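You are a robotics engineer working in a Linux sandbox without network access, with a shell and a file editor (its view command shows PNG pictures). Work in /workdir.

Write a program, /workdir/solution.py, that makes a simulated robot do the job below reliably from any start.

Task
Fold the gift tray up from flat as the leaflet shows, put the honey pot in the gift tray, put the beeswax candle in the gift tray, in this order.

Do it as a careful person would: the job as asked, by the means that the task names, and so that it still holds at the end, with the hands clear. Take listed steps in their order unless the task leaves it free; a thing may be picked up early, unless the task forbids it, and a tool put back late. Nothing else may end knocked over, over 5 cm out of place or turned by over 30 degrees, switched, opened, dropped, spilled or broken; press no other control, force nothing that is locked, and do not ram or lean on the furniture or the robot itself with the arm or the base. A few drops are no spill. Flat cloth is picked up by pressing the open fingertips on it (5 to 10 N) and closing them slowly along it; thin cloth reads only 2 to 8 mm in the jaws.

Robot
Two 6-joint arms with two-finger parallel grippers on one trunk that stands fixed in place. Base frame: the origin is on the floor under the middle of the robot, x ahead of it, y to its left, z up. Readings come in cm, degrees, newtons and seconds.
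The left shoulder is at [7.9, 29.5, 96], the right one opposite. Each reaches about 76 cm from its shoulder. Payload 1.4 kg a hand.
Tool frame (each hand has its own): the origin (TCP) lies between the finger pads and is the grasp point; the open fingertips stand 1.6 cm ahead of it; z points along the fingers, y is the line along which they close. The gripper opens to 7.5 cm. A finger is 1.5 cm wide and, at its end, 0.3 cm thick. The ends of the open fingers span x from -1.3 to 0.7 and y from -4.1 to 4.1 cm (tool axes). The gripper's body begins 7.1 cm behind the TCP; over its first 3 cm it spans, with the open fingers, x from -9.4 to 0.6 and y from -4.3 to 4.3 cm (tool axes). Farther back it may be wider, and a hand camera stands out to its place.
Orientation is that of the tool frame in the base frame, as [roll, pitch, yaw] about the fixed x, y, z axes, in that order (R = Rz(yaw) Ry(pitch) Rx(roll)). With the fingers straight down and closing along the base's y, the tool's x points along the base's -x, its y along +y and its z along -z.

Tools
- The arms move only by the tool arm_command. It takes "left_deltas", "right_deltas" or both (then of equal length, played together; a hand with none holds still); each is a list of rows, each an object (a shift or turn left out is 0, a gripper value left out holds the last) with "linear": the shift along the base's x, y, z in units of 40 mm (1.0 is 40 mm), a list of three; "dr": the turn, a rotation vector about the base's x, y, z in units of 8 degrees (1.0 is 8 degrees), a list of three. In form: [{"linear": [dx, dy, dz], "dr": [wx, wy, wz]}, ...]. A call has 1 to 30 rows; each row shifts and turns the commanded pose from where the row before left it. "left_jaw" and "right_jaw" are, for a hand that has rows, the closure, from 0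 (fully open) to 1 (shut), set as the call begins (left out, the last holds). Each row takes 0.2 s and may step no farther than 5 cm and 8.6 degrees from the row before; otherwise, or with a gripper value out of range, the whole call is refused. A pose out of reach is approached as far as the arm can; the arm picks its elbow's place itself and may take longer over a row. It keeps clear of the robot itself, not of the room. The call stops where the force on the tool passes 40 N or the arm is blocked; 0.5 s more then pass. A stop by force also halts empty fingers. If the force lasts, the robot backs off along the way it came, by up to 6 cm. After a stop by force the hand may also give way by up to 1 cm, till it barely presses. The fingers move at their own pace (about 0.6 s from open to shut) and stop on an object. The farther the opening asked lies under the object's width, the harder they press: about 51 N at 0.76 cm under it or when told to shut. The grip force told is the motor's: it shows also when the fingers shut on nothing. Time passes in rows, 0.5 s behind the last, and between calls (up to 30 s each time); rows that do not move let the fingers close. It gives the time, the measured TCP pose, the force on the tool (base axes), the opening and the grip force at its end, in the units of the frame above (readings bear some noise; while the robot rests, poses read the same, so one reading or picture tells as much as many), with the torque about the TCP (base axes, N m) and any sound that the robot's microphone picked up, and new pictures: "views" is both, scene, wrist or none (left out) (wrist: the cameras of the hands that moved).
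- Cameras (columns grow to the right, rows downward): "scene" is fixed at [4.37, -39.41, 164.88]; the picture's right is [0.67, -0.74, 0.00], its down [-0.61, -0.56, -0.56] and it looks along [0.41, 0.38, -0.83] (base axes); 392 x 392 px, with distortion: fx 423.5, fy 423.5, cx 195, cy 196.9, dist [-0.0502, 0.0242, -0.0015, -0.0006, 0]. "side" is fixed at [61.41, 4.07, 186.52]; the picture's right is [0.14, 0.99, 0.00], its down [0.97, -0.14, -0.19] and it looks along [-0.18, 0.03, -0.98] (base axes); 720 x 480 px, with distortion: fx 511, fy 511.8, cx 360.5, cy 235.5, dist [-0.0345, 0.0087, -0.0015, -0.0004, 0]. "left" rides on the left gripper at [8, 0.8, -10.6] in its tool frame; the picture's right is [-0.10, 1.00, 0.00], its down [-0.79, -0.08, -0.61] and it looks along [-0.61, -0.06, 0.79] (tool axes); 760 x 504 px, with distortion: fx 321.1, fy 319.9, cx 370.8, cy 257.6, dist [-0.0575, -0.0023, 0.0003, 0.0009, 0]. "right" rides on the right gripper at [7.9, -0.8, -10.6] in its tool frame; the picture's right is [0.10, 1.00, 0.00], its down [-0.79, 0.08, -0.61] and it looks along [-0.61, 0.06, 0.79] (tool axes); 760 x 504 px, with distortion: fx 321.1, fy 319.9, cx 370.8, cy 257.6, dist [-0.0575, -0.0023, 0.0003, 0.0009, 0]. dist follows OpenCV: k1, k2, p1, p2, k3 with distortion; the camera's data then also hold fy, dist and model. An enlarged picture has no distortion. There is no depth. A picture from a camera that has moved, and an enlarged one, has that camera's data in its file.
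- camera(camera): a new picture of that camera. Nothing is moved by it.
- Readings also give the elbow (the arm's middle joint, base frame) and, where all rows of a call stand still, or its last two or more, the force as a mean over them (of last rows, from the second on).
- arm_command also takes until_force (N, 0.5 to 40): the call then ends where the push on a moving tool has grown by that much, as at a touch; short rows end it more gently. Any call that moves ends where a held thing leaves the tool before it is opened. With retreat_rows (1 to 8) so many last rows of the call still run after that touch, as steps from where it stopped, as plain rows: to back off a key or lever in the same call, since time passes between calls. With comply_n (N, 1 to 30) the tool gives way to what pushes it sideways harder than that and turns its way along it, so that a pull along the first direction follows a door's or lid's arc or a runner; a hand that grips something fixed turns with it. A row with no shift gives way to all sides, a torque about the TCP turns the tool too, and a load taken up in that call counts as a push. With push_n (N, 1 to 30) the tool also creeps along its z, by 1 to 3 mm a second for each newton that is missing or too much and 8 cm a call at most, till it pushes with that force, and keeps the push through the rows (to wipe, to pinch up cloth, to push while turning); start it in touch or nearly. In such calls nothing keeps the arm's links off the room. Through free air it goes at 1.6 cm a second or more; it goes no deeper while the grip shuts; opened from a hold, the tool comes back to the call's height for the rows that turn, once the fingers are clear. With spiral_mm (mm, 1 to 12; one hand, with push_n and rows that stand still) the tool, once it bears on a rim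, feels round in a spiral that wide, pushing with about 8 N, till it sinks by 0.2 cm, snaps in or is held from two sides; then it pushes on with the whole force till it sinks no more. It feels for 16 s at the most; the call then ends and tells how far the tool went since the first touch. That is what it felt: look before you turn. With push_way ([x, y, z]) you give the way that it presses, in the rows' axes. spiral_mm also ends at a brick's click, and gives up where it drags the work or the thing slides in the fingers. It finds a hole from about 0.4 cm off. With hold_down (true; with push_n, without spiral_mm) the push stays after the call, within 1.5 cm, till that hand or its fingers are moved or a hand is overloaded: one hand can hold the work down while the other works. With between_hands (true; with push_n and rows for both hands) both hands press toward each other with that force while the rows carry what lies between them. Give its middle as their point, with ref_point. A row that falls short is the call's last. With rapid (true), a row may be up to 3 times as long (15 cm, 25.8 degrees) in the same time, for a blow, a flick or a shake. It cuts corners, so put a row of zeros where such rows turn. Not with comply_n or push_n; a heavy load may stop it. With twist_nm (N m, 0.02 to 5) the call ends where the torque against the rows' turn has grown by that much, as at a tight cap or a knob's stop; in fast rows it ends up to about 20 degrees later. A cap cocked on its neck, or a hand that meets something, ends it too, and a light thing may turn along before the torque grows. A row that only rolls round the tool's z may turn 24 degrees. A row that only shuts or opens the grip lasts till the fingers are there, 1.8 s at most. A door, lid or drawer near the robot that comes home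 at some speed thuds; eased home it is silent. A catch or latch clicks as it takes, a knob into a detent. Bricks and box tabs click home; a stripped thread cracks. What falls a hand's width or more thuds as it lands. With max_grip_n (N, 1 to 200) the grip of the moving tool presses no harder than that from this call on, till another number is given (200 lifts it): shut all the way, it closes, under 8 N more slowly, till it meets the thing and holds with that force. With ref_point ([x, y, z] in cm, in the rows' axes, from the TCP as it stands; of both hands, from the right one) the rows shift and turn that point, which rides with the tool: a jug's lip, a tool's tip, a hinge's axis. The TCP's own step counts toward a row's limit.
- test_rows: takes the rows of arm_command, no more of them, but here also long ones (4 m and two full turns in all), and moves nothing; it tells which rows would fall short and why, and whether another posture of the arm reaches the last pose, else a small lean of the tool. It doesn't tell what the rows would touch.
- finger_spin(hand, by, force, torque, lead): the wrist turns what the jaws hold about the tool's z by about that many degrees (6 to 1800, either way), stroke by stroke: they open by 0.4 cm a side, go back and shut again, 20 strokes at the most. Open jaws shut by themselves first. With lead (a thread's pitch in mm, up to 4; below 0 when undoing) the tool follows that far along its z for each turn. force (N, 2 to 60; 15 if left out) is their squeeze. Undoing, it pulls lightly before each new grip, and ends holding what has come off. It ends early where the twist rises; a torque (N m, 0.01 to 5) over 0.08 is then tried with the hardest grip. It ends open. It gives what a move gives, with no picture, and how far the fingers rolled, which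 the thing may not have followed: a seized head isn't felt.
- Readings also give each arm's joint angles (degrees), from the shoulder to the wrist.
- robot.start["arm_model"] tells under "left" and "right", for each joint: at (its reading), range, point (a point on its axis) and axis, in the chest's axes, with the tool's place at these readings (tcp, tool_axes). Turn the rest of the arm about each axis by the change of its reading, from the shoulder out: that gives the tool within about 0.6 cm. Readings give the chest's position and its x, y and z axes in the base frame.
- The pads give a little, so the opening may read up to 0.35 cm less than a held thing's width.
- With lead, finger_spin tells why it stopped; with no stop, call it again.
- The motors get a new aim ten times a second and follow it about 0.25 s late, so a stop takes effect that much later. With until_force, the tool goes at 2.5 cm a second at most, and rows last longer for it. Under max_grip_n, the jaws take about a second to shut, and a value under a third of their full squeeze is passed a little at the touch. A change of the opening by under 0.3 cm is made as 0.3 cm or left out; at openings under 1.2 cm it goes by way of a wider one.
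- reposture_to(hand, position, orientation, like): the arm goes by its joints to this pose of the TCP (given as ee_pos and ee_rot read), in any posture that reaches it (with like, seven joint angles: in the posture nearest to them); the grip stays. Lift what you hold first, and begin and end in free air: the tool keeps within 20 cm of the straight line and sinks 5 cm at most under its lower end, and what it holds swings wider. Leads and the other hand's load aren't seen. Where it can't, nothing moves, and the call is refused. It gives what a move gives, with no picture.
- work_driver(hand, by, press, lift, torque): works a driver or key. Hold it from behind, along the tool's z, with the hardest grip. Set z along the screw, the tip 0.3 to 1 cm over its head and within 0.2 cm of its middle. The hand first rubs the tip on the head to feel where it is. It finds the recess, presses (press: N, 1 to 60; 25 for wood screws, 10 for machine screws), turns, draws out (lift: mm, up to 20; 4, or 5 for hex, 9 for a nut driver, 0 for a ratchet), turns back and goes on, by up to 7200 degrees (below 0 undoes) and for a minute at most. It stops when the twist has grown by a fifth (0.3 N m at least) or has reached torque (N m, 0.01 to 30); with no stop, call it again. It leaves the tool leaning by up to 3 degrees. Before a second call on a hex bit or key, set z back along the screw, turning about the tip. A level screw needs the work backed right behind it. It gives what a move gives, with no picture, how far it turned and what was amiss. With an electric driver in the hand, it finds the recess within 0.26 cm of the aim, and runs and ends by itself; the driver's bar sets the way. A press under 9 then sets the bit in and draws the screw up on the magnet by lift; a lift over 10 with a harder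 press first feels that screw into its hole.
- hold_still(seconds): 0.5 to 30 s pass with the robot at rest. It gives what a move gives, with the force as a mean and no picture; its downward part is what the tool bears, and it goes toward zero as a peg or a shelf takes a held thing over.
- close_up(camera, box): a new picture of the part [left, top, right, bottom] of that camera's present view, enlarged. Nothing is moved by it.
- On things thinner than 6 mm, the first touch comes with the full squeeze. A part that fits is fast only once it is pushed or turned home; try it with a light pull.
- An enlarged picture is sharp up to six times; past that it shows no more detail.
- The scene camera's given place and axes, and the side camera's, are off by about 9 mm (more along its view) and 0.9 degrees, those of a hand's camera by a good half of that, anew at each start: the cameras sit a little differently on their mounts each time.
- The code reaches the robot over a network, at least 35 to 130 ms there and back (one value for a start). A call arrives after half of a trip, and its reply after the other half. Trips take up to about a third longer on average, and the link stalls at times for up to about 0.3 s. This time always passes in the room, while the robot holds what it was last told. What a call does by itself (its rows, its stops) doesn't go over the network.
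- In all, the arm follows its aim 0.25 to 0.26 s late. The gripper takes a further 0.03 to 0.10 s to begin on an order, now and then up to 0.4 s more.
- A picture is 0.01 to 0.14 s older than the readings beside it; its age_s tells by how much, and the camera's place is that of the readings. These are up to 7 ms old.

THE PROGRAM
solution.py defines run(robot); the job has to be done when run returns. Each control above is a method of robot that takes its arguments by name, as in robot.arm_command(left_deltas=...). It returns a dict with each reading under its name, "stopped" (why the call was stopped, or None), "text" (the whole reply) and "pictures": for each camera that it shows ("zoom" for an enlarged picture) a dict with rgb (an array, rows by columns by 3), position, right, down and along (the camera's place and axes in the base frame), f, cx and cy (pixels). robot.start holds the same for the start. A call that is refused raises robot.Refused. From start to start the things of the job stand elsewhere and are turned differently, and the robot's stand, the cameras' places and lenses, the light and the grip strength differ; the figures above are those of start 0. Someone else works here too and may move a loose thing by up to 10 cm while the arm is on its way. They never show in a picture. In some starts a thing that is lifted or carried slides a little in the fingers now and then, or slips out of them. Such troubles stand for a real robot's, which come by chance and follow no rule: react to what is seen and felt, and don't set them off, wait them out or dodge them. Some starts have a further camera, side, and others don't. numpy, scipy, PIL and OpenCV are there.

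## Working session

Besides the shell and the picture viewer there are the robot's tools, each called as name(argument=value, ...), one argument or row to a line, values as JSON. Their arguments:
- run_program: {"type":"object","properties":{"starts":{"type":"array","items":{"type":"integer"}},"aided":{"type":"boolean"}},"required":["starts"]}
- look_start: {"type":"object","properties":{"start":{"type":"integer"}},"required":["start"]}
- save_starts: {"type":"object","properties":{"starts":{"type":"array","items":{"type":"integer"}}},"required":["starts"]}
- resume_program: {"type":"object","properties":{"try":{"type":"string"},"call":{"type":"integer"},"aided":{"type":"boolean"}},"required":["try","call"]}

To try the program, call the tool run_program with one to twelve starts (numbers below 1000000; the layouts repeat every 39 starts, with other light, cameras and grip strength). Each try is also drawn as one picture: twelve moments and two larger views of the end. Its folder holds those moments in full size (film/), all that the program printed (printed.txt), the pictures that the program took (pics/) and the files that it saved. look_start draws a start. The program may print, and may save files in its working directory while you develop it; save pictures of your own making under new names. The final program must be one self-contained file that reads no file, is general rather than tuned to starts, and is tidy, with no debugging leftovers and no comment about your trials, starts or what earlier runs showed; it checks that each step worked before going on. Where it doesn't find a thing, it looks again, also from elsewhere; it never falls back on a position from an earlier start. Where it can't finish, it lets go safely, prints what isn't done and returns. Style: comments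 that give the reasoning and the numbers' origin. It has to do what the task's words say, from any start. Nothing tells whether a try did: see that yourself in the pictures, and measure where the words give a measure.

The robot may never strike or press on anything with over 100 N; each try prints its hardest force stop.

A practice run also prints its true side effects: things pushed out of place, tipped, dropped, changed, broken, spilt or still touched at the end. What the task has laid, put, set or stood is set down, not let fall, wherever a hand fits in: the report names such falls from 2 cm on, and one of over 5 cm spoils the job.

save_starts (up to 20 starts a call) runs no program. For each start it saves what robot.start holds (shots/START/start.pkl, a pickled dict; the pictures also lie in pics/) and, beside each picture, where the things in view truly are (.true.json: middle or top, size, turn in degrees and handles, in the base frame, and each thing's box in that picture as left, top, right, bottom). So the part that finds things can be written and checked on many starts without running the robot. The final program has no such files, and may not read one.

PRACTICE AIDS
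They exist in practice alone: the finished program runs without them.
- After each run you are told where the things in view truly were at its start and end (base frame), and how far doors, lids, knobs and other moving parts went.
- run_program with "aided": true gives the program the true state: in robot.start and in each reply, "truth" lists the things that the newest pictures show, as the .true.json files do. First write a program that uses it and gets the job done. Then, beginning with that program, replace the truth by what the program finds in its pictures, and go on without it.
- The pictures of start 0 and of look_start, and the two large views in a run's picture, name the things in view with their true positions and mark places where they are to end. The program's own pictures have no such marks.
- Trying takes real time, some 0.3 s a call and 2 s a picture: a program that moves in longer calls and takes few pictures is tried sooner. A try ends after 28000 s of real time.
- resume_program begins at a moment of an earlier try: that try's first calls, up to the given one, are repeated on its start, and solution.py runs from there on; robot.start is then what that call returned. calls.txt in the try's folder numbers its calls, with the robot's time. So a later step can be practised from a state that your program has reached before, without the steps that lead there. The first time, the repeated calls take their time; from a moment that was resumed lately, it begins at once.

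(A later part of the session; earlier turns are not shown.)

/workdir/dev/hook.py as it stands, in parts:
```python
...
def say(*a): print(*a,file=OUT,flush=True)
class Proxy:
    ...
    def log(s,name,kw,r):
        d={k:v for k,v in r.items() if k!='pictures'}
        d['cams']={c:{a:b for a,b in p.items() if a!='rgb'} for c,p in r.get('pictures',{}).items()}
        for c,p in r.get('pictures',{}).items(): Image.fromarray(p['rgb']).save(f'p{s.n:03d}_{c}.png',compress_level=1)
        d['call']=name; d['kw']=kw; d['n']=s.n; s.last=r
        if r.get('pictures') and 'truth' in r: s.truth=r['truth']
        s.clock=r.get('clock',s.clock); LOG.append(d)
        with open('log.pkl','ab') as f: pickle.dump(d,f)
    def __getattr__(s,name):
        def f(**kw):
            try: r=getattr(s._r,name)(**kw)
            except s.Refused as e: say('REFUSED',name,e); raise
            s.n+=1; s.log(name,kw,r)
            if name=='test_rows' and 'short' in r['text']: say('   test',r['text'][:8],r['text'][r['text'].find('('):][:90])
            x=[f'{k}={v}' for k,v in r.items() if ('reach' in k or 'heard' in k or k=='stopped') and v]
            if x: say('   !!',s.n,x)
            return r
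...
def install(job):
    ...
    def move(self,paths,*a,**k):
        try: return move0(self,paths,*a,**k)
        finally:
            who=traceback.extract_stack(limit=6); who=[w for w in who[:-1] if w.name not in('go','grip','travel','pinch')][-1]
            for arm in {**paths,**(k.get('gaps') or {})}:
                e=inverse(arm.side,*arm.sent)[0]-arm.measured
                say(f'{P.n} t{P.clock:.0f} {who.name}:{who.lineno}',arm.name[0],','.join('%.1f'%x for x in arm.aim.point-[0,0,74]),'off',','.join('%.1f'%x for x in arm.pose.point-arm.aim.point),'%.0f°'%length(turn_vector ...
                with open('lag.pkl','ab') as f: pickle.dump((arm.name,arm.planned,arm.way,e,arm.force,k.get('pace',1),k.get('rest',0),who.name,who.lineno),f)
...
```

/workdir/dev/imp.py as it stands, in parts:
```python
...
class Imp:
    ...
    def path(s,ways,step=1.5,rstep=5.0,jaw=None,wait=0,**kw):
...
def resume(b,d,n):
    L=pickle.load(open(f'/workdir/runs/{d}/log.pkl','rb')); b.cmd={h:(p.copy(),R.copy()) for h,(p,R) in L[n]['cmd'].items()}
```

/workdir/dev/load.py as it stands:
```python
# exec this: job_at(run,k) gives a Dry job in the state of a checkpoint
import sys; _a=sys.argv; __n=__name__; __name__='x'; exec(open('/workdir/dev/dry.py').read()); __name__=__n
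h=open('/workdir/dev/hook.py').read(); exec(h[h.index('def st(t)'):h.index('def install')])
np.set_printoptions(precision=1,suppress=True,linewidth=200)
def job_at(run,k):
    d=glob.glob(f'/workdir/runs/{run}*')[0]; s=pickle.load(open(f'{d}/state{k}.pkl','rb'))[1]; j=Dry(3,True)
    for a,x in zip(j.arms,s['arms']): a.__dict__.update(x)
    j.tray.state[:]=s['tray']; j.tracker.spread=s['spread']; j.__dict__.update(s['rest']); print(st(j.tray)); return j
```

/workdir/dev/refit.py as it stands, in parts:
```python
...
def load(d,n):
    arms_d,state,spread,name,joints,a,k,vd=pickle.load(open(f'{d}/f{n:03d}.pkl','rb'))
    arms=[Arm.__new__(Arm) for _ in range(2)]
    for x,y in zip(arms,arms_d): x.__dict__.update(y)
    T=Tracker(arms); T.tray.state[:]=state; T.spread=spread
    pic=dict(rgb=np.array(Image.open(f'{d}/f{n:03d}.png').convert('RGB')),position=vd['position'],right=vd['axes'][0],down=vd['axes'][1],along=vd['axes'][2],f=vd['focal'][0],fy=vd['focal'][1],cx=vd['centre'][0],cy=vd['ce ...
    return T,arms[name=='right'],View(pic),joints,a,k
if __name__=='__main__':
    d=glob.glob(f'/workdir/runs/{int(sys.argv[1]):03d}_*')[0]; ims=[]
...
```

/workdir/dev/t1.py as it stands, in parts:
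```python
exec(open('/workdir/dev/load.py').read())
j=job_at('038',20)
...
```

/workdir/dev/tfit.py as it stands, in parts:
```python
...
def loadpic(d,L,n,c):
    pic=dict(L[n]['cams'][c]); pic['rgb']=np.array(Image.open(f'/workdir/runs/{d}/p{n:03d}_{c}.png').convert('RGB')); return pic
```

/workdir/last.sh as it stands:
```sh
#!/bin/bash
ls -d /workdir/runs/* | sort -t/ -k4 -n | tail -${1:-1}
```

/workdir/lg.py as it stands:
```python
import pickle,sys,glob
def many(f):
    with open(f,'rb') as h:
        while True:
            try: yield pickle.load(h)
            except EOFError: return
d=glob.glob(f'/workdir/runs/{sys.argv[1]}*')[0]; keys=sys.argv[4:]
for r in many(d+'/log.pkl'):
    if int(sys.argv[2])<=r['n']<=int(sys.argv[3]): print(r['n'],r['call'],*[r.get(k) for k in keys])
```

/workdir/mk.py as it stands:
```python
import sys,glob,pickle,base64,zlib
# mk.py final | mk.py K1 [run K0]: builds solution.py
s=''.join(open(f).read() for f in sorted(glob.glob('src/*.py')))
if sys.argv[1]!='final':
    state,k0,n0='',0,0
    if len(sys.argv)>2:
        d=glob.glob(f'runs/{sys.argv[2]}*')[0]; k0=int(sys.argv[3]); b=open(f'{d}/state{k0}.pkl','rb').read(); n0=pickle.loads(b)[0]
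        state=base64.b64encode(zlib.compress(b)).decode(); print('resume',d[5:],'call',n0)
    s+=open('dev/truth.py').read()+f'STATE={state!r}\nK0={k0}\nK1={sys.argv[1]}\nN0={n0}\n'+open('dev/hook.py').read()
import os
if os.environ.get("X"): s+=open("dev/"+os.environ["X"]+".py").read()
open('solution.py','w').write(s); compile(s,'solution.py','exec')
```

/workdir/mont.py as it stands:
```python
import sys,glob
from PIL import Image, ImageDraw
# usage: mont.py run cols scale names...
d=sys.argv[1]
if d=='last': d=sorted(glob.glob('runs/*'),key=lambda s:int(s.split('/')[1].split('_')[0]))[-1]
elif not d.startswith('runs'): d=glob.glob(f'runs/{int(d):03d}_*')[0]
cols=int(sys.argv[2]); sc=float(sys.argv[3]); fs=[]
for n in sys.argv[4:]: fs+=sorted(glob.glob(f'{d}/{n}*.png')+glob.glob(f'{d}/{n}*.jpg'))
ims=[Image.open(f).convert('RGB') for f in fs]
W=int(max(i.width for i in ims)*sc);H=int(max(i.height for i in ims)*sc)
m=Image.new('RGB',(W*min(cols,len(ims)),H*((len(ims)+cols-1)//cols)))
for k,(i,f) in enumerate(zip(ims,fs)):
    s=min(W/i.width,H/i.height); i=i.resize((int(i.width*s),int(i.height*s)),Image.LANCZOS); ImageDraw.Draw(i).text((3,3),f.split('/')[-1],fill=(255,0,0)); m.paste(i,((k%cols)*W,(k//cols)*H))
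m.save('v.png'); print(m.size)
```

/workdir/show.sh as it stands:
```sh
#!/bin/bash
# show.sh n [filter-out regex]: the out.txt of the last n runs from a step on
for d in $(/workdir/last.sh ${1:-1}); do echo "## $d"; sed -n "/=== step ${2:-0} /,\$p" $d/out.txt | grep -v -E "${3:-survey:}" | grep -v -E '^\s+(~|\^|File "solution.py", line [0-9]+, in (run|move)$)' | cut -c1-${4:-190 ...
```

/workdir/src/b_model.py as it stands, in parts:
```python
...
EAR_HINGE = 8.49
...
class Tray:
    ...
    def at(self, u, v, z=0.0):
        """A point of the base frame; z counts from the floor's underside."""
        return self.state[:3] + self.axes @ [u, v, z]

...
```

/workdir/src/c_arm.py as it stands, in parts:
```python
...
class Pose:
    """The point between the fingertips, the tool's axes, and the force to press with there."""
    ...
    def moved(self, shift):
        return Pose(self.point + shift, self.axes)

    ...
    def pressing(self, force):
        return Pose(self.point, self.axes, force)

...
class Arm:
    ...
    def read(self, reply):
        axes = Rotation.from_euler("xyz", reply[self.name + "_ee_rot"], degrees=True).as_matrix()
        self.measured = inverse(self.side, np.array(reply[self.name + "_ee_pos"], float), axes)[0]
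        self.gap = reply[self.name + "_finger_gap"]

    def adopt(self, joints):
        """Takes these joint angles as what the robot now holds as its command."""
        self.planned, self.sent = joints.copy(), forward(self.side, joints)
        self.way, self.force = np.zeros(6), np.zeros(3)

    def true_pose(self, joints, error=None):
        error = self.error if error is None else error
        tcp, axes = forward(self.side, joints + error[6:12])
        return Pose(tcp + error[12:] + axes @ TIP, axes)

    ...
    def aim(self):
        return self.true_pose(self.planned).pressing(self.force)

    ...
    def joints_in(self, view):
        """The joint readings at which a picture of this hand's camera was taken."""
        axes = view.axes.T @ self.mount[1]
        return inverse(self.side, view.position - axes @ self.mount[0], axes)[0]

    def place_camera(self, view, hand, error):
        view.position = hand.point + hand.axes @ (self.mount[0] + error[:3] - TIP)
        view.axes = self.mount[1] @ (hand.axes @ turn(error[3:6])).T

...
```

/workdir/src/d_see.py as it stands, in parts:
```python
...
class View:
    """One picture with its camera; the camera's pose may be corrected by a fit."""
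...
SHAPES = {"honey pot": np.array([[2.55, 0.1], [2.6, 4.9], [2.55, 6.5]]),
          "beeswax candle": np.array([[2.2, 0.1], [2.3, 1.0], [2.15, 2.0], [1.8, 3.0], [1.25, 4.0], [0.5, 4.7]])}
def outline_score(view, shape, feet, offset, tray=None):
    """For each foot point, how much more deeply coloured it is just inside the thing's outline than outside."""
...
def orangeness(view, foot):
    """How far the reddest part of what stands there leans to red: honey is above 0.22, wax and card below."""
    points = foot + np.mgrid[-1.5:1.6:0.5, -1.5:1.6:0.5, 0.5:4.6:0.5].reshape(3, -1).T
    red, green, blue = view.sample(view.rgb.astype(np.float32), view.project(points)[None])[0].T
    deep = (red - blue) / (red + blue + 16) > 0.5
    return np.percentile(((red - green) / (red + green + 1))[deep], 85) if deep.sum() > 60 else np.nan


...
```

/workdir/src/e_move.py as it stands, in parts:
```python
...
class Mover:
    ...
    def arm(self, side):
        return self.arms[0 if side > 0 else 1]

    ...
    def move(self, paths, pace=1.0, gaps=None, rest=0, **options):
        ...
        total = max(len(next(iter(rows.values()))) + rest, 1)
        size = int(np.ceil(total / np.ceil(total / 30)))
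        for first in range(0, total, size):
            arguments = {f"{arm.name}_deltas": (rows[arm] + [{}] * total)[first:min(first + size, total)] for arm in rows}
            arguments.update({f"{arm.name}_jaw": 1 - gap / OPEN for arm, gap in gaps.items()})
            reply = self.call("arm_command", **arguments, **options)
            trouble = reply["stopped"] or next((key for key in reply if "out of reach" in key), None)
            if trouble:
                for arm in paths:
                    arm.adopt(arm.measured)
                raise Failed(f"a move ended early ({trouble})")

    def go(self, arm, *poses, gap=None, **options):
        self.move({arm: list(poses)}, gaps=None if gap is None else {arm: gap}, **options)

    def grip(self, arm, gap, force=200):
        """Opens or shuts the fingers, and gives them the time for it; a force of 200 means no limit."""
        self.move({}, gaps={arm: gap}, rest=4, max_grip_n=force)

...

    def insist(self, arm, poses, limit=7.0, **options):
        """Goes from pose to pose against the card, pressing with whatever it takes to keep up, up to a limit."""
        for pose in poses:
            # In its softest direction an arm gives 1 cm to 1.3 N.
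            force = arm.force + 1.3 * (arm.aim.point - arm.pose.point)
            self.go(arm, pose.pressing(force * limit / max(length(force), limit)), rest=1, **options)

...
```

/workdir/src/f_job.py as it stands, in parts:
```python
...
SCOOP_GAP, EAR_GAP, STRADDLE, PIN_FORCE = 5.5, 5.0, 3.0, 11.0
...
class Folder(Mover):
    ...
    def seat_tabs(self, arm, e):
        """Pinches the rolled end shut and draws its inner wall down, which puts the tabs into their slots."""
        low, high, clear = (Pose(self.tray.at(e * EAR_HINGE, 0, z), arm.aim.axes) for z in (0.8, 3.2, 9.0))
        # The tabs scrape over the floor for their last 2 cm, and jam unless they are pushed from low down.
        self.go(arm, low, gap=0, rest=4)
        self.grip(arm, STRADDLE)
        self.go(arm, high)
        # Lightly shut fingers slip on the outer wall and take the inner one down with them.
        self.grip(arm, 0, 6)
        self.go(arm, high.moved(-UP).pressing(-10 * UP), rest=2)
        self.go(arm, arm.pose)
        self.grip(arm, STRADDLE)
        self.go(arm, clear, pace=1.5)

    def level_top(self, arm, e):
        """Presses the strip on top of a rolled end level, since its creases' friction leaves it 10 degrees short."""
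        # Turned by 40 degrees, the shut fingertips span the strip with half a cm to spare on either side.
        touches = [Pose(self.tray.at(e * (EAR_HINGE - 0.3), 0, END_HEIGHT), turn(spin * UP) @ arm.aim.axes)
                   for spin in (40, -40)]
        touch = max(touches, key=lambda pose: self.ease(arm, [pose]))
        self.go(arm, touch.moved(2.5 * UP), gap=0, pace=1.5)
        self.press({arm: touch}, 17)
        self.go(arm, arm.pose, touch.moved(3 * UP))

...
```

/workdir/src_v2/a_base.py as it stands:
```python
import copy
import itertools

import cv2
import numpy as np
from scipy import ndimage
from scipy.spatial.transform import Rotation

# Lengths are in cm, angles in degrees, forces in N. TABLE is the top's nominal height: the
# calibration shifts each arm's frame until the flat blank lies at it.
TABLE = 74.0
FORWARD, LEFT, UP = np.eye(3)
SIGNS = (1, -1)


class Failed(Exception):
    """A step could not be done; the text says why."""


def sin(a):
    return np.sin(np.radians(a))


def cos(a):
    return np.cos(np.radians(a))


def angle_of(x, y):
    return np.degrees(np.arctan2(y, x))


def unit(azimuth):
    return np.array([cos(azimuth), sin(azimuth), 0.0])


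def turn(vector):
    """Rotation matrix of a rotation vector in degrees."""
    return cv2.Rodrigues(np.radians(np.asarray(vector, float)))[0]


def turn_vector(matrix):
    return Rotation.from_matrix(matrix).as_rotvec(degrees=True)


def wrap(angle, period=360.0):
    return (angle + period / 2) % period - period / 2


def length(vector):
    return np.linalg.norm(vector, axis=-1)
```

```bash
cd /workdir && ./show.sh 1 20 'withdraw|review:|let_go|press:|pin:|insist|swing|take:|set_wall:|raise_end:|begin_al' 200
```

```text
## /workdir/runs/043_start3
=== step 20 call 384 t608
>>> roll_end [1]
   choose roll an end 276 best 1.2 took 1.2 [] l cam176 tilt0 way0 r cam131 tilt28 way0
388 fit1 l ok 186/220 m4 (35.0,0.0,0.0) y85.6 W86/86 E84/86/85/83 O30/2/2/32/1/2 | T (33.7,-0.6,0.0) y85.0 W86/88 E85/85/85/85 O31/1/1/32/1/1
388 fit2 r ok 140/160 m3 (35.0,0.1,0.0) y85.7 W86/87 E84/86/85/83 O30/2/2/31/2/2
391 fit3 l ok 163/195 m0 (35.0,0.2,0.0) y85.7 W86/87 E84/86/85/83 O30/2/2/31/2/2 | T (33.7,-0.6,0.0) y85.0 W86/88 E85/84/85/85 O31/1/1/32/1/1
405 t640 seat_tabs:1449 l 35.6,8.6,0.8 off 0.3,-0.1,-0.1 1° gap 0.84
406 t641 seat_tabs:1450 l 35.6,8.6,0.8 off 0.2,-0.1,-0.1 1° gap 3.04
407 t642 seat_tabs:1451 l 35.6,8.6,3.2 off 0.4,-0.3,-0.4 1° gap 3.04
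408 t645 seat_tabs:1453 l 35.6,8.6,3.2 off 0.5,-0.2,-0.2 1° gap 1.32
409 t648 seat_tabs:1454 l 35.6,8.6,2.2 off 0.4,-0.2,-0.0 1° gap 1.39 F [  0.   0. -10.]
410 t649 seat_tabs:1455 l 36.0,8.4,2.2 off 0.1,-0.0,0.1 0° gap 1.36
411 t651 seat_tabs:1456 l 36.0,8.4,2.2 off 0.1,-0.0,0.0 1° gap 2.97
412 t652 seat_tabs:1457 l 35.6,8.6,9.0 off 0.0,0.1,-0.3 0° gap 2.97
416 fit4 l ok 155/218 m1 (35.2,0.1,0.0) y85.6 W86/85 E84/86/85/85 O92/90/90/31/2/2 | T (33.8,-0.5,0.0) y84.0 W86/86 E86/82/86/85 O52/54/59/32/1/1
416 fit5 r ok 159/182 m3 (35.1,-0.0,0.0) y85.5 W86/85 E84/85/85/84 O92/90/90/32/1/2
416 fit6 l ok 169/185 m3 (35.2,0.1,0.0) y85.6 W86/85 E84/86/85/85 O50/63/44/31/2/2
416 fit7 r ok 177/239 m5 (35.2,-0.0,0.0) y85.4 W86/85 E84/85/84/84 O49/64/46/31/1/2
416 fit8 l ok 165/202 m1 (35.2,0.1,-0.0) y85.7 W86/85 E84/86/85/85 O50/48/11/31/2/2
416 fit9 r ok 168/251 m3 (35.1,-0.0,0.0) y85.4 W86/85 E84/85/84/84 O50/48/11/32/1/2
416 fit10 l ok 175/231 m1 (35.2,0.1,0.0) y85.6 W86/85 E84/86/85/85 O50/20/4/31/2/2
416 fit11 r ok 167/251 m4 (35.2,-0.0,0.0) y85.4 W86/85 E84/84/84/84 O49/20/5/31/1/2
416 fit12 l ok 161/256 m3 (35.3,0.1,-0.0) y85.4 W85/85 E84/86/85/85 O44/0/0/31/2/2
416 fit13 r ok 167/252 m3 (35.2,-0.0,0.0) y85.3 W86/85 E84/85/84/84 O45/0/0/32/1/2
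Traceback (most recent call last):
  File "solution.py", line 1442, in roll_end
    self.review(*({("outer", e): a, ("top", e): b, ("inner", e): c}
  File "solution.py", line 1074, in review
    self.notice(self.look(*self.arms, guesses=guesses or ({},)))
  File "solution.py", line 1651, in notice
    t=time.time(); r=notice0(self,*a,**k); T={t['name']:t['centre'] for t in P.truth or []}
KeyError: 'centre'
```

```bash
cd /workdir && python3 - <<'E'
p='src/f_job.py'; s=open(p).read()
a=s.index("        low, high, clear = (Pose("); b=s.index("    def level_top")
s=s[:a]+'''        # The tabs scrape over the floor for their last 2 cm, and jam unless they are pushed from low down.
        for height in (0.9, 1.9):
            pose = Pose(self.tray.at(e * EAR_HINGE, 0, height), arm.aim.axes)
            self.go(arm, pose)
            self.grip(arm, 0)
            # Lightly shut fingers slip on the outer wall and take the inner one down with them.
            self.grip(arm, 0, 6)
            self.go(arm, pose.moved(-0.5 * UP).pressing(-11 * UP), rest=2)
            self.go(arm, arm.pose)
            if "click" in self.heard:
                break
            self.grip(arm, 1.4)
        self.grip(arm, STRADDLE)
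        self.go(arm, pose.moved(7 * UP), pace=1.5)

'''+s[b:]
open(p,'w').write(s)
p='dev/hook.py'; s=open(p).read()
s=s.replace("T={t['name']:t['centre'] for t in P.truth or []}","T={t['name']:t.get('centre') for t in P.truth or []}")
s=s.replace("'gap',arm.gap,","'gap',arm.gap,*(['%.0fN'%P.last[arm.name+'_finger_force']] if arm.gap>0.5 and P.last.get(arm.name+'_finger_force',0)>1 else []),")
s=s.replace("""            if x: say('   !!',s.n,x)""","""            if x: say('   !!',s.n,x)""")
open(p,'w').write(s)
E
python3 mk.py 30 038 20
```

```text
resume 038_start3 call 384
```

resume_program(
  try="038_start3",
  call=384,
  aided=true,
)

```text
start 3: the program ran to its end; ended at 640 s after 21 calls; force stops 0; side effects: gift tray is still touched; gift tray right side is still touched; gift tray right inner is still touched; picture: runs/044_start3/film.png
truly, at the start (base frame, cm): gift tray middle [39.7, -2.0, 74.1], turned 68.0 degrees; honey pot middle [46.1, 36.5, 77.2], turned -99.0 degrees; gift tray inside top [39.3, -1.9, 74.3], turned 68.0 degrees; beeswax candle middle [44.3, -27.4, 76.7], turned -88.0 degrees; gift tray right back ear middle [36.1, 11.2, 74.1], turned to -0.0 degrees (shut 90.0, open 0.0); gift tray back wall middle [32.0, 1.0, 74.1], turned to -0.0 degrees (shut 90.0, open 0.0); gift tray right outer wall middle [43.9, 8.7, 74.1], turned to 0.0 degrees (shut 90.0, open 0.0); gift tray right wall top middle [45.0, 11.4, 74.1], turned to -0.0 degrees (shut 90.0, open 0.0); gift tray right inner wall middle [46.1, 14.2, 74.1], turned to -0.0 degrees (shut 90.0, open 0.0); gift tray right front ear middle [51.3, 5.1, 74.1], turned to -0.0 degrees (shut 90.0, open 0.0); gift tray left back ear middle [28.0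, -9.2, 74.1], turned to 0.0 degrees (shut 90.0, open 0.0); gift tray front wall middle [47.4, -5.1, 74.1], turned to -0.0 degrees (shut 90.0, open 0.0); gift tray left outer wall middle [35.4, -12.7, 74.1], turned to 0.0 degrees (shut 90.0, open 0.0); gift tray left wall top middle [34.3, -15.5, 74.1], turned to -0.0 degrees (shut 90.0, open 0.0); gift tray left front ear middle [43.2, -15.2, 74.1], turned to -0.0 degrees (shut 90.0, open 0.0); gift tray left inner wall middle [33.2, -18.2, 74.1], turned to -0.0 degrees (shut 90.0, open 0.0)
truly, at the end (base frame, cm): gift tray middle [33.8, -0.6, 74.1], turned 85.0 degrees; honey pot middle [46.1, 36.5, 77.2], turned -99.0 degrees; gift tray inside top [33.4, -0.5, 74.3], turned 85.0 degrees; beeswax candle middle [44.3, -27.4, 76.7], turned -88.0 degrees; gift tray right inner wall middle [34.5, 7.0, 77.0], turned to 80.9 degrees (shut 90.0, open 0.0); gift tray right outer wall middle [34.6, 8.3, 76.8], turned to 88.7 degrees (shut 90.0, open 0.0); gift tray right wall top middle [34.6, 8.0, 79.5], turned to 84.5 degrees (shut 90.0, open 0.0); gift tray right back ear middle [31.2, 8.2, 76.8], turned to 89.3 degrees (shut 90.0, open 0.0); gift tray left back ear middle [29.6, -9.0, 76.8], turned to 83.7 degrees (shut 90.0, open 0.0); gift tray right front ear middle [37.8, 7.6, 76.8], turned to 89.4 degrees (shut 90.0, open 0.0); gift tray left outer wall middle [32.7, -11.6, 75.6], turned to 32.0 degrees (shut 90.0, open 0.0); gift tray left front ear middle [36.2, -9.5, 76.8], turned to 84.9 degrees (shut 90.0, open 0.0); gift tray left wall top middle [32.5, -14.1, 77.2], turned to 1.3 degrees (shut 90.0, open 0.0); gift tray back wall middle [28.0, 0.0, 76.8], turned to 86.1 degrees (shut 90.0, open 0.0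); gift tray front wall middle [39.5, -1.1, 76.8], turned to 87.6 degrees (shut 90.0, open 0.0); gift tray left inner wall middle [32.3, -16.5, 78.8], turned to 1.3 degrees (shut 90.0, open 0.0)
truly, parts that move: gift tray right back ear turns from 90 (shut) to 0 (open) degrees: -0 at the start, -0 to 90.6 on the way, 89.3 at the end; gift tray back wall turns from 90 (shut) to 0 (open) degrees: -0 at the start, -0 to 86.1 on the way, 86.1 at the end; gift tray right outer wall turns from 90 (shut) to 0 (open) degrees: 0 at the start, 0 to 90.6 on the way, 88.7 at the end; gift tray right wall top turns from 90 (shut) to 0 (open) degrees: -0 at the start, -0 to 98.7 on the way, 84.5 at the end; gift tray right inner wall turns from 90 (shut) to 0 (open) degrees: -0 at the start, -0 to 80.9 on the way, 80.9 at the end; gift tray right front ear turns from 90 (shut) to 0 (open) degrees: -0 at the start, -0 to 90.2 on the way, 89.4 at the end; gift tray left back ear turns from 90 (shut) to 0 (open) degrees: 0 at the start, 0 to 84.9 on the way, 83.7 at the end; gift tray front wall turns from 90 (shut) to 0 (open) degrees: -0 at the start, -0 to 88 on the way, 87.6 at the end
FAILED in step 20 a move ended early (stopped in row 1 (left hand): the held thing left the tool; the commanded pose is now the measured one)
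```

```bash
cd /workdir && ./show.sh 1 20 'withdraw|review:|let_go|press:|pin:|insist|swing|take:|set_wall:|raise_end:|begin_al| fit[0-9]+ . ok' 200
```

```text
## /workdir/runs/044_start3
=== step 20 call 384 t608
>>> roll_end [1]
   choose roll an end 276 best 1.2 took 1.2 [] l cam176 tilt0 way0 r cam131 tilt28 way0
   !! 405 ['stopped=stopped in row 1 (left hand): the held thing left the tool; the commanded pose is now the measured one']
405 t640 seat_tabs:1450 l 35.6,7.9,1.0 off 0.0,0.0,0.0 0° gap 2.16 6N
Traceback (most recent call last):
  File "solution.py", line 1436, in roll_end
    self.seat_tabs(arm, e)
  File "solution.py", line 1450, in seat_tabs
    self.go(arm, pose)
  File "solution.py", line 827, in go
    self.move({arm: list(poses)}, gaps=None if gap is None else {arm: gap}, **options)
<run_path>.Failed: a move ended early (stopped in row 1 (left hand): the held thing left the tool; the commanded pose is now the measured one)
```

```bash
cd /workdir && python3 lg.py 044 402 406 right_force right_ee_pos left_finger_gap left_finger_force;  python3 lg.py 044 405 405 text | head -30
```

```text
402 arm_command [-2.0, -2.0, 17.8] [32.65, -8.44, 74.98] 3.5 0.8
403 arm_command [-1.6, -1.0, 17.4] [32.65, -8.44, 74.97] 3.06 1.5
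404 arm_command [-1.3, -0.4, 17.1] [32.65, -8.44, 74.97] 2.24 11.1
405 arm_command [-1.1, 0.3, 3.5] [32.73, -8.2, 75.03] 2.16 6.3
405 arm_command clock: 639.6
left_ee_pos: [34.36, 6.99, 76.59]
left_ee_rot: [-179.3, 1.1, 177.4]
left_force: [-0.2, 1.3, 0.0]
left_wrist_torque: [-0.09, -0.11, -0.03]
left_finger_gap: 2.16
left_finger_force: 6.3
left_joint angles: [35.3, 41.3, 0.0, 99.4, 38.0, 90.0, 32.7]
left_elbow: [21.91, 18.8, 115.8]
right_ee_pos: [32.73, -8.2, 75.03]
right_ee_rot: [164.7, 20.3, 132.9]
right_force: [-1.1, 0.3, 3.5]
right_wrist_torque: [0.09, -0.14, -0.06]
right_finger_gap: 0.0
right_finger_force: 44.1
right_joint angles: [41.4, 26.6, 0.0, 133.2, 3.5, 109.1, 82.9]
right_elbow: [16.42, -20.9, 119.59]
left joints allow a turn about the tool's z of: [100.0, -80.0]
chest position: [-0.03, 0.0, 96.0]
chest axes: [[1.0, 0.0, 0.0002], [0.0, 1.0, 0.0], [-0.0002, 0.0, 1.0]]
stopped in row 1 (left hand): the held thing left the tool; the commanded pose is now the measured one
```

```bash
cd /workdir && python3 - <<'E'
p='src/a_base.py'; s=open(p).read()
s=s.replace('''    """A step could not be done; the text says why."""

''','''    """A step could not be done; the text says why."""


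class Slipped(Failed):
    """The robot ended a move because what it held has left the fingers."""

''')
open(p,'w').write(s)
p='src/e_move.py'; s=open(p).read()
s=s.replace('''                for arm in paths:
                    arm.adopt(arm.measured)
                raise Failed(f"a move ended early ({trouble})")
''','''                # A stop makes the measured poses the command, for both arms.
                for arm in self.arms if reply["stopped"] else paths:
                    arm.adopt(arm.measured)
                raise (Slipped if "left the tool" in trouble else Failed)(f"a move ended early ({trouble})")
''')
s=s.replace('''    def insist(self, arm, poses, limit=7.0, **options):''','''    def nudge(self, arm, pose, **options):
        """A move with card loose between the fingers, which the robot may take for a held thing that gets lost."""
        other, aim = self.other(arm), self.other(arm).aim
        try:
            self.go(arm, pose, **options)
        except Slipped:
            self.go(other, aim)
            self.go(arm, pose, **options)

    def insist(self, arm, poses, limit=7.0, **options):''')
s=s.replace("self.go(arm, pose.pressing(force * limit / max(length(force), limit)), rest=1, **options)","self.nudge(arm, pose.pressing(force * limit / max(length(force), limit)), rest=1, **options)")
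open(p,'w').write(s)
p='src/f_job.py'; s=open(p).read()
s=s.replace('''            self.go(arm, pose)
            self.grip(arm, 0)
            # Lightly''','''            self.nudge(arm, pose, gap=0 if height < 1 else None)
            self.grip(arm, 0)
            # Lightly''')
s=s.replace('''            self.go(arm, pose.moved(-0.5 * UP).pressing(-11 * UP), rest=2)
            self.go(arm, arm.pose)
''','''            self.nudge(arm, pose.moved(-0.5 * UP).pressing(-11 * UP), rest=2)
            self.nudge(arm, arm.pose)
''')
open(p,'w').write(s)
p='dev/hook.py'; s=open(p).read()
s=s.replace("not in('go','grip','travel','pinch')","not in('go','grip','travel','pinch','nudge')")
open(p,'w').write(s)
E
python3 mk.py 30 038 20
```

```text
resume 038_start3 call 384
```

resume_program(
  try="038_start3",
  call=384,
  aided=true,
)

```text
start 3: the program ran to its end; ended at 754 s after 83 calls; force stops 0; side effects: none; picture: runs/045_start3/film.png
truly, at the start (base frame, cm): gift tray middle [39.7, -2.0, 74.1], turned 68.0 degrees; honey pot middle [46.1, 36.5, 77.2], turned -99.0 degrees; gift tray inside top [39.3, -1.9, 74.3], turned 68.0 degrees; beeswax candle middle [44.3, -27.4, 76.7], turned -88.0 degrees; gift tray right back ear middle [36.1, 11.2, 74.1], turned to -0.0 degrees (shut 90.0, open 0.0); gift tray back wall middle [32.0, 1.0, 74.1], turned to -0.0 degrees (shut 90.0, open 0.0); gift tray right outer wall middle [43.9, 8.7, 74.1], turned to 0.0 degrees (shut 90.0, open 0.0); gift tray right wall top middle [45.0, 11.4, 74.1], turned to -0.0 degrees (shut 90.0, open 0.0); gift tray right inner wall middle [46.1, 14.2, 74.1], turned to -0.0 degrees (shut 90.0, open 0.0); gift tray right front ear middle [51.3, 5.1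, 74.1], turned to -0.0 degrees (shut 90.0, open 0.0); gift tray left back ear middle [28.0, -9.2, 74.1], turned to 0.0 degrees (shut 90.0, open 0.0); gift tray front wall middle [47.4, -5.1, 74.1], turned to -0.0 degrees (shut 90.0, open 0.0); gift tray left outer wall middle [35.4, -12.7, 74.1], turned to 0.0 degrees (shut 90.0, open 0.0); gift tray left wall top middle [34.3, -15.5, 74.1], turned to -0.0 degrees (shut 90.0, open 0.0); gift tray left front ear middle [43.2, -15.2, 74.1], turned to -0.0 degrees (shut 90.0, open 0.0); gift tray left inner wall middle [33.2, -18.2, 74.1], turned to -0.0 degrees (shut 90.0, open 0.0)
truly, at the end (base frame, cm): gift tray middle [40.5, -7.1, 74.1], turned 79.0 degrees; honey pot middle [46.1, 36.5, 77.2], turned -99.0 degrees; gift tray inside top [40.1, -7.0, 74.3], turned 79.0 degrees; beeswax candle middle [44.3, -27.4, 76.7], turned -88.0 degrees; gift tray left wall top middle [38.9, -15.5, 79.5], turned to 85.8 degrees (shut 90.0, open 0.0); gift tray left outer wall middle [38.8, -15.8, 76.8], turned to 89.5 degrees (shut 90.0, open 0.0); gift tray left front ear middle [42.0, -16.1, 76.7], turned to 89.5 degrees (shut 90.0, open 0.0); gift tray left inner wall middle [38.9, -15.1, 76.9], turned to 93.4 degrees (shut 90.0, open 0.0); gift tray left back ear middle [35.8, -14.9, 76.6], turned to 89.5 degrees (shut 90.0, open 0.0); gift tray right wall top middle [42.2, 1.3, 79.5], turned to 87.9 degrees (shut 90.0, open 0.0); gift tray right back ear middle [39.1, 1.8, 76.6], turned to 89.5 degrees (shut 90.0, open 0.0); gift tray right outer wall middle [42.2, 1.6, 76.8], turned to 89.5 degrees (shut 90.0, open 0.0); gift tray right inner wall middle [42.1, 0.9, 76.9], turned to 91.4 degrees (shut 90.0, open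 0.0); gift tray right front ear middle [45.3, 0.6, 76.7], turned to 89.5 degrees (shut 90.0, open 0.0); gift tray front wall middle [46.1, -8.2, 76.8], turned to 89.4 degrees (shut 90.0, open 0.0); gift tray back wall middle [35.0, -6.0, 76.8], turned to 90.7 degrees (shut 90.0, open 0.0)
truly, parts that move: gift tray right back ear turns from 90 (shut) to 0 (open) degrees: -0 at the start, -0 to 90.3 on the way, 89.5 at the end; gift tray back wall turns from 90 (shut) to 0 (open) degrees: -0 at the start, -0 to 91.5 on the way, 90.7 at the end; gift tray right outer wall turns from 90 (shut) to 0 (open) degrees: 0 at the start, 0 to 90.5 on the way, 89.5 at the end; gift tray right wall top turns from 90 (shut) to 0 (open) degrees: -0 at the start, -0 to 99 on the way, 87.9 at the end; gift tray right inner wall turns from 90 (shut) to 0 (open) degrees: -0 at the start, -0 to 110.2 on the way, 91.4 at the end; gift tray right front ear turns from 90 (shut) to 0 (open) degrees: -0 at the start, -0 to 90.2 on the way, 89.5 at the end; gift tray left back ear turns from 90 (shut) to 0 (open) degrees: 0 at the start, 0 to 90.1 on the way, 89.5 at the end; gift tray front wall turns from 90 (shut) to 0 (open) degrees: -0 at the start, -0 to 89.4 on the way, 89.4 at the end
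FAILED in step 22 the honey pot was not seen
```

```bash
cd /workdir && ./show.sh 1 20 'withdraw|review:|let_go|press:|pin:|insist|swing|take:|set_wall:|raise_end:|begin_al| fit[0-9]+ . ok' 200
```

```text
## /workdir/runs/045_start3
=== step 20 call 384 t608
>>> roll_end [1]
   choose roll an end 276 best 1.2 took 1.2 [] l cam176 tilt0 way0 r cam131 tilt28 way0
405 t639 seat_tabs:1464 l 35.6,8.6,0.9 off 0.3,-0.1,-0.2 1° gap 0.84 58N
406 t640 seat_tabs:1465 l 35.6,8.6,0.9 off 0.3,-0.1,-0.2 1° gap 0.84 58N
407 t642 seat_tabs:1467 l 35.6,8.6,0.9 off 0.3,-0.1,-0.2 1° gap 0.9 10N
   !! 408 ['heard=click, click']
408 t645 seat_tabs:1468 l 35.6,8.6,0.4 off 0.3,-0.1,-0.2 1° gap 0.92 6N F [  0.   0. -11.]
409 t646 seat_tabs:1469 l 35.9,8.6,0.2 off -0.1,-0.1,0.1 0° gap 0.92 6N
410 t648 seat_tabs:1473 l 35.9,8.6,0.2 off -0.1,0.3,0.2 1° gap 3.04
411 t650 seat_tabs:1474 l 35.6,8.6,7.9 off 0.2,-0.0,-0.4 0° gap 3.04
413 t655 roll_end:1454 r 34.0,-14.0,20.6 off -0.1,-0.0,-0.1 1° gap 0.0
414 t657 level_top:1482 l 35.6,8.3,8.1 off -0.2,-0.3,0.0 2° gap 0.0
417 t664 level_top:1484 l 35.6,8.3,8.6 off -0.1,0.0,-0.4 0° gap 0.0
420 fit9 r BAD 115/212 m10 (35.0,-0.0,-0.0) y86.3 W80/85 E84/87/85/84 O67/58/19/32/2/2
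420 fit10 r BAD 115/212 m10 (35.0,-0.0,-0.0) y86.3 W80/85 E84/87/85/84 O67/58/19/32/2/2
420 fit12 r BAD 122/247 m12 (35.1,0.1,-0.0) y86.0 W79/86 E83/87/84/84 O53/18/3/31/2/3
420 fit13 r BAD 122/247 m12 (35.1,0.1,-0.0) y86.0 W79/86 E83/87/84/84 O53/18/3/31/2/3
420 fit15 r BAD 122/248 m13 (35.1,0.2,0.0) y86.1 W79/86 E83/87/84/84 O32/0/0/31/2/2
420 fit16 r BAD 122/248 m13 (35.1,0.2,0.0) y86.1 W79/86 E83/87/84/84 O32/0/0/31/2/2
   notice h [46.6 37.8] T[46.1, 36.5, 77.2] b [ 46.3 -27. ] T[44.3, -27.4, 76.7] 0.1s
<<< (35.0,-0.0,-0.0) y85.9 W80/86 E82/86/84/84 O90/90/90/32/1/1 | T (33.8,-0.5,0.0) y85.0 W88/88 E90/82/90/85 O89/88/91/32/1/1
=== step 21 call 420 t668
>>> roll_end [-1]
   choose roll an end 240 best 1.0 took 1.0 [] r cam176 tilt0 way0 l cam86 tilt28 way-45
427 fit19 r BAD 5/176 m57 (35.2,-0.5,0.0) y85.7 W79/86 E80/86/82/84 O88/90/90/32/1/1 | T (39.8,-7.1,0.0) y79.0 W92/88 E90/86/90/85 O90/88/91/27/1/1
   !! 440 ['stopped=stopped in row 2 (right hand): the held thing left the tool; the commanded pose is now the measured one']
443 t709 seat_tabs:1464 r 39.6,-15.1,0.9 off -0.1,0.3,-0.2 0° gap 0.86 33N
444 t710 seat_tabs:1465 r 39.6,-15.1,0.9 off -0.1,0.3,-0.2 0° gap 0.86 34N
445 t712 seat_tabs:1467 r 39.6,-15.1,0.9 off -0.1,0.2,-0.2 0° gap 0.86 34N
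446 t715 seat_tabs:1468 r 39.6,-15.1,0.4 off -0.1,0.1,0.2 0° gap 0.86 34N F [  0.   0. -11.]
447 t716 seat_tabs:1469 r 39.5,-15.0,0.6 off -0.1,0.2,0.0 0° gap 0.86 34N
448 t718 seat_tabs:1472 r 39.5,-15.0,0.6 off -0.4,0.1,-0.0 0° gap 1.36
449 t719 seat_tabs:1464 r 39.6,-15.1,1.9 off -0.2,0.1,-0.3 0° gap 1.36
450 t720 seat_tabs:1465 r 39.6,-15.1,1.9 off -0.2,0.0,-0.2 1° gap 0.84 58N
451 t722 seat_tabs:1467 r 39.6,-15.1,1.9 off -0.2,-0.0,-0.2 0° gap 0.9 10N
   !! 452 ['heard=click, click']
452 t725 seat_tabs:1468 r 39.6,-15.1,1.4 off 0.2,-0.1,-0.9 1° gap 0.95 6N F [  0.   0. -11.]
453 t726 seat_tabs:1469 r 39.8,-15.2,0.5 off 0.0,0.0,-0.0 0° gap 0.92 6N
454 t727 seat_tabs:1473 r 39.8,-15.2,0.5 off -0.3,-0.1,-0.2 0° gap 3.04
455 t729 seat_tabs:1474 r 39.6,-15.1,8.9 off 0.1,-0.1,-0.4 0° gap 3.04
457 t736 roll_end:1454 l 40.1,7.4,20.6 off -0.5,0.6,-1.0 1° gap 0.0
458 t738 level_top:1482 r 39.7,-14.8,8.1 off 0.1,-0.0,0.2 2° gap 0.0
461 t745 level_top:1484 r 39.7,-14.8,8.6 off -0.1,-0.1,-0.4 0° gap 0.0
464 fit23 l BAD 99/187 m4 (41.1,-6.7,0.0) y80.2 W91/86 E80/91/82/84 O91/90/90/52/54/36
464 fit26 l BAD 110/213 m6 (41.1,-6.7,0.0) y80.2 W91/86 E80/91/82/84 O91/90/90/52/45/10
464 fit28 l BAD 103/197 m17 (42.1,-5.3,-0.0) y79.5 W91/88 E80/91/82/84 O91/90/90/60/50/13
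464 fit29 l BAD 108/211 m6 (41.1,-6.7,0.0) y80.2 W91/86 E80/91/82/84 O91/90/90/52/18/3
464 fit30 r BAD 76/149 m3 (41.1,-6.7,0.0) y80.2 W91/86 E80/91/82/84 O91/90/90/52/18/3
464 fit31 l BAD 101/211 m14 (41.1,-6.7,0.0) y80.2 W91/86 E80/91/82/84 O91/90/90/32/0/0
464 fit32 r BAD 75/180 m2 (41.1,-6.7,0.0) y80.2 W91/86 E80/91/82/84 O91/90/90/32/0/0
   notice h [46.3 33.3] T[46.1, 36.5, 77.2] b [ 46.2 -27. ] T[44.3, -27.4, 76.7] 0.1s
<<< (41.9,-6.5,-0.0) y79.8 W90/88 E83/91/83/83 O89/90/90/90/90/90 | T (40.5,-7.1,0.0) y79.0 W91/89 E90/90/90/90 O90/88/91/90/86/93
=== step 22 call 464 t748
>>> put_in ['honey pot']
   choose put the honey pot in the tray 385 best 3.0 took 3.0 [] l cam80 tilt12 way-100 r cam165 tilt19 way49
   notice h? [46.3 33.3] T[46.1, 36.5, 77.2] b? [ 46.2 -27. ] T[44.3, -27.4, 76.7] 0.0s
Traceback (most recent call last):
  File "solution.py", line 1550, in put_in
    raise Failed(f"the {name} was not seen")
<run_path>.Failed: the honey pot was not seen
```

```bash
cd /workdir && ./show.sh 1 21 'insist|swing' 200 | head -14; python3 lg.py 045 422 427 left_force left_ee_pos left_ee_rot 'left_joint angles' | grep -v camera; ls runs/045_start3/p46*; python3 mont.py 45 2 1 p463 p464 p467 p427
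```

```text
## /workdir/runs/045_start3
=== step 21 call 420 t668
>>> roll_end [-1]
   choose roll an end 240 best 1.0 took 1.0 [] r cam176 tilt0 way0 l cam86 tilt28 way-45
422 t675 pin:1342 r 33.5,-20.0,11.0 off -0.3,0.2,-0.1 1° gap 0.0
422 t675 pin:1342 l 31.2,7.5,5.9 off -0.4,0.1,-0.3 1° gap 0.0
424 fit17 l ok 63/105 m19 (35.1,-0.2,0.0) y85.8 W79/86 E81/86/83/84 O89/90/90/32/1/2 | T (34.5,-1.4,0.0) y83.0 W89/88 E90/82/90/85 O89/88/91/32/1/1
424 fit18 r ok 130/176 m53 (35.2,-0.5,0.0) y85.7 W79/86 E80/86/82/84 O88/90/90/32/1/1
425 t677 press:840 l 33.4,5.0,1.5 off 3.5,-2.7,4.0 10° gap 0.0
426 t681 press:841 l 33.4,5.0,0.7 off 3.1,-2.3,3.9 10° gap 0.0 F [  0.   0. -11.]
427 fit19 r BAD 5/176 m57 (35.2,-0.5,0.0) y85.7 W79/86 E80/86/82/84 O88/90/90/32/1/1 | T (39.8,-7.1,0.0) y79.0 W92/88 E90/86/90/85 O90/88/91/27/1/1
427 fit20 r ok 125/151 m6 (41.1,-6.7,0.0) y80.2 W91/86 E80/91/82/84 O91/90/90/27/1/1
   !! 440 ['stopped=stopped in row 2 (right hand): the held thing left the tool; the commanded pose is now the measured one']
443 t709 seat_tabs:1464 r 39.6,-15.1,0.9 off -0.1,0.3,-0.2 0° gap 0.86 33N
422 arm_command [0.9, -0.2, 3.0] [28.77, 7.49, 81.11] [160.2, 19.6, 88.5] [51.0, 9.5, 0.0, 140.2, 2.8, 93.0, -37.8]
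425 arm_command [-7.0, 4.7, 16.6] [34.51, 2.23, 80.82] [149.7, 24.8, 85.1] [50.9, 20.6, 0.0, 132.6, -11.2, 96.3, -39.4]
426 arm_command [-8.4, 4.7, 31.1] [34.16, 2.58, 79.96] [150.1, 24.3, 84.9] [51.0, 21.5, 0.0, 133.8, -12.8, 96.3, -39.7]
runs/045_start3/p463_left.png
runs/045_start3/p464_right.png
runs/045_start3/p467_left.png
(1520, 1008)
```

View /workdir/v.png

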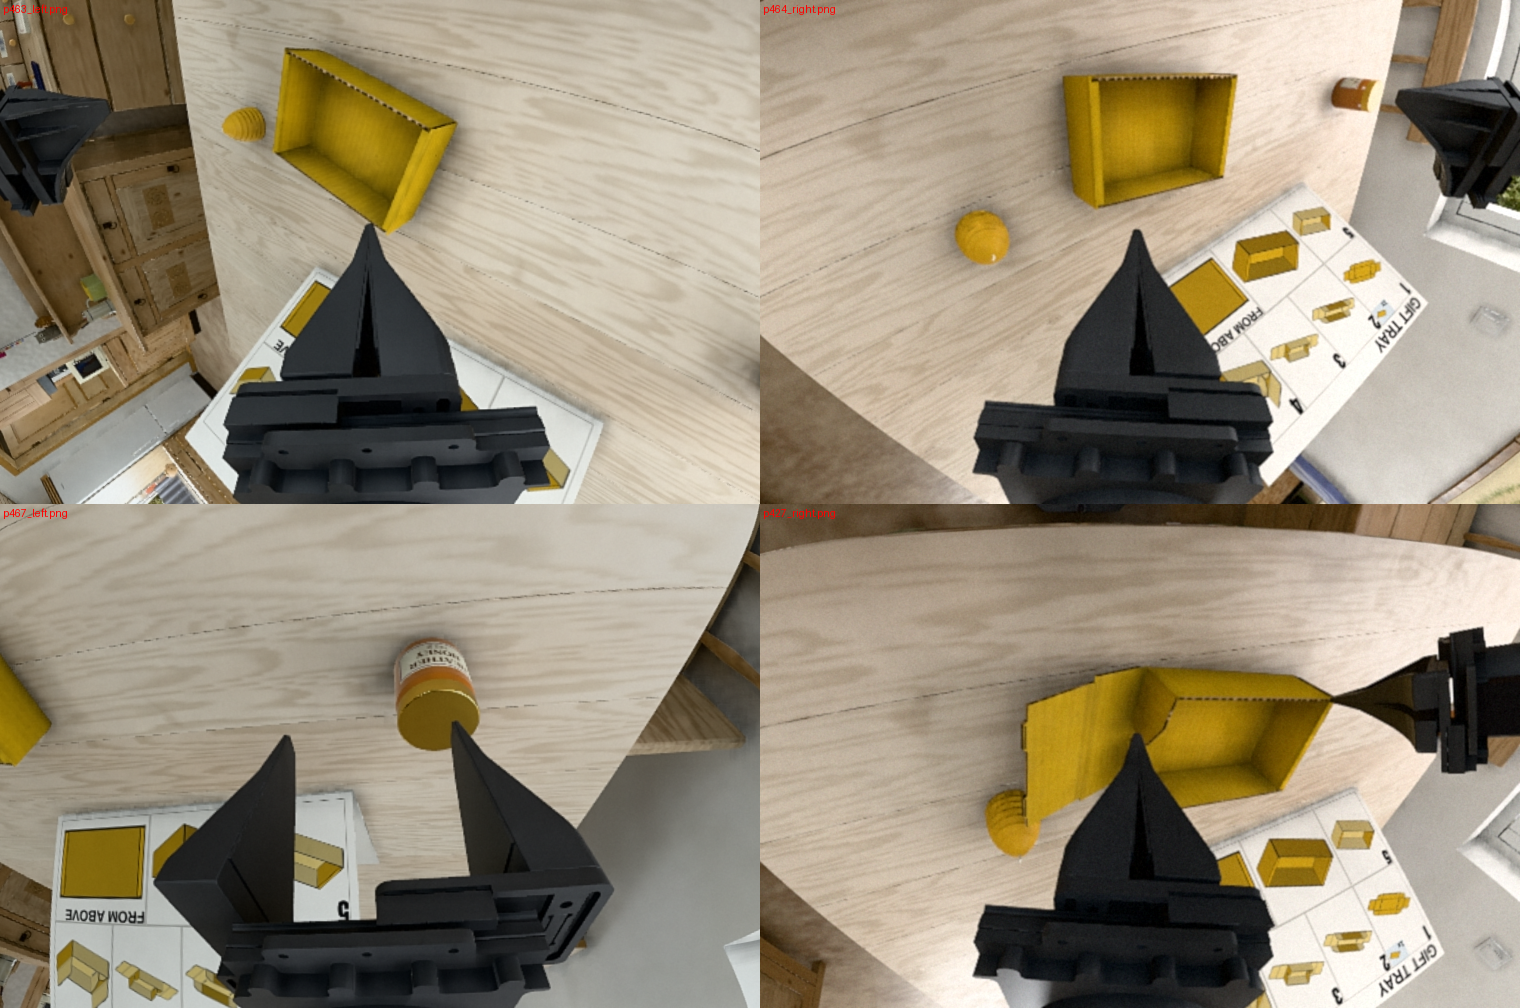

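```bash
cd /workdir && cat dev/refit.py; cat > dev/t2.py <<'E'
exec(open('/workdir/dev/load.py').read())
def many(f):
    with open(f,'rb') as h:
        while True:
            try: yield pickle.load(h)
            except EOFError: return
def view_at(run,n,c,j):
    d=os.path.basename(glob.glob(f'/workdir/runs/{run}*')[0]); L={r['n']:r for r in many(f'/workdir/runs/{d}/log.pkl')}
    v=View(loadpic(d,L,n,c)); arm=j.arms[c=='right']; q=arm.joints_in(v); arm.place_camera(v,arm.true_pose(q),arm.error); return v
import os
if __name__=='__main__':
    j=job_at('045',22); v=view_at('045',467,'left',j); name='honey pot'; foot=j.things[name]
    feet=np.mgrid[foot[0]-13:foot[0]+13,foot[1]-13:foot[1]+13,74:75].reshape(3,-1).T
    sc=outline_score(v,SHAPES[name],feet,0.8,j.tray); b=np.argsort(-sc)[:4]; print(feet[b],sc[b].round(2).tolist(),[orangeness(v,f) for f in feet[b]])
    red,green,blue=cv2.split(v.rgb.astype(np.float32)); colour=np.clip(((red-blue)/(red+blue+16)-0.3)/0.3,0,1)
    im=np.concatenate([v.rgb[100:280,350:530],np.repeat(colour[100:280,350:530,None]*255,3,2).astype(np.uint8),np.repeat(v.hidden[100:280,350:530,None]*255,3,2).astype(np.uint8)],1)
    Image.fromarray(im).resize((1620,540)).save('v.png')
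E
python3 dev/t2.py
```

```text
# refit.py run n...: repeats saved fits offline with the present code; overlays go to r/NNN.jpg and v.png
import pickle,sys,glob,copy,time,json,os
from PIL import Image
for n in sorted(glob.glob('/workdir/src/*.py')): exec(compile(open(n).read(),n,'exec'))
exec(open('/workdir/dev/truth.py').read())
h=open('/workdir/dev/hook.py').read(); exec(h[h.index('def st(t)'):h.index('def install')])
def load(d,n):
    arms_d,state,spread,name,joints,a,k,vd=pickle.load(open(f'{d}/f{n:03d}.pkl','rb'))
    arms=[Arm.__new__(Arm) for _ in range(2)]
    for x,y in zip(arms,arms_d): x.__dict__.update(y)
    T=Tracker(arms); T.tray.state[:]=state; T.spread=spread
    pic=dict(rgb=np.array(Image.open(f'{d}/f{n:03d}.png').convert('RGB')),position=vd['position'],right=vd['axes'][0],down=vd['axes'][1],along=vd['axes'][2],f=vd['focal'][0],fy=vd['focal'][1],cx=vd['centre'][0],cy=vd['centre'][1],dist=vd['dist'])
    return T,arms[name=='right'],View(pic),joints,a,k
if __name__=='__main__':
    d=glob.glob(f'/workdir/runs/{int(sys.argv[1]):03d}_*')[0]; ims=[]
    for n in map(int,sys.argv[2:]):
        T,arm,view,joints,a,k=load(d,n); pre=st(T.tray); t=time.time(); ok=T.fit(arm,view,joints,*a,**k)
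        print(n,pre[pre.find(' W'):],'->','ok' if ok else 'BAD','%d/%d m%.0f'%(T.quality[1],T.quality[0],T.quality[2]),st(T.tray),'%.2fs'%(time.time()-t)); ims.append(draw(view,T.tray))
    ims=ims[:6]; ims+=[ims[0]*0]*(len(ims)%2); Image.fromarray(np.vstack([np.hstack(ims[i:i+2]) for i in range(0,len(ims),2)])).save('/workdir/v.png')
(41.9,-6.5,-0.0) y79.8 W90/88 E83/91/83/83 O89/90/90/90/90/90
[[49.3 38.3 74. ]
 [48.3 38.3 74. ]
 [46.3 37.3 74. ]
 [49.3 37.3 74. ]] [0.4699999988079071, 0.46000000834465027, 0.4099999964237213, 0.3799999952316284] [np.float32(0.14133313), np.float32(0.14245883), np.float32(0.2516954), np.float32(0.14341784)]
```

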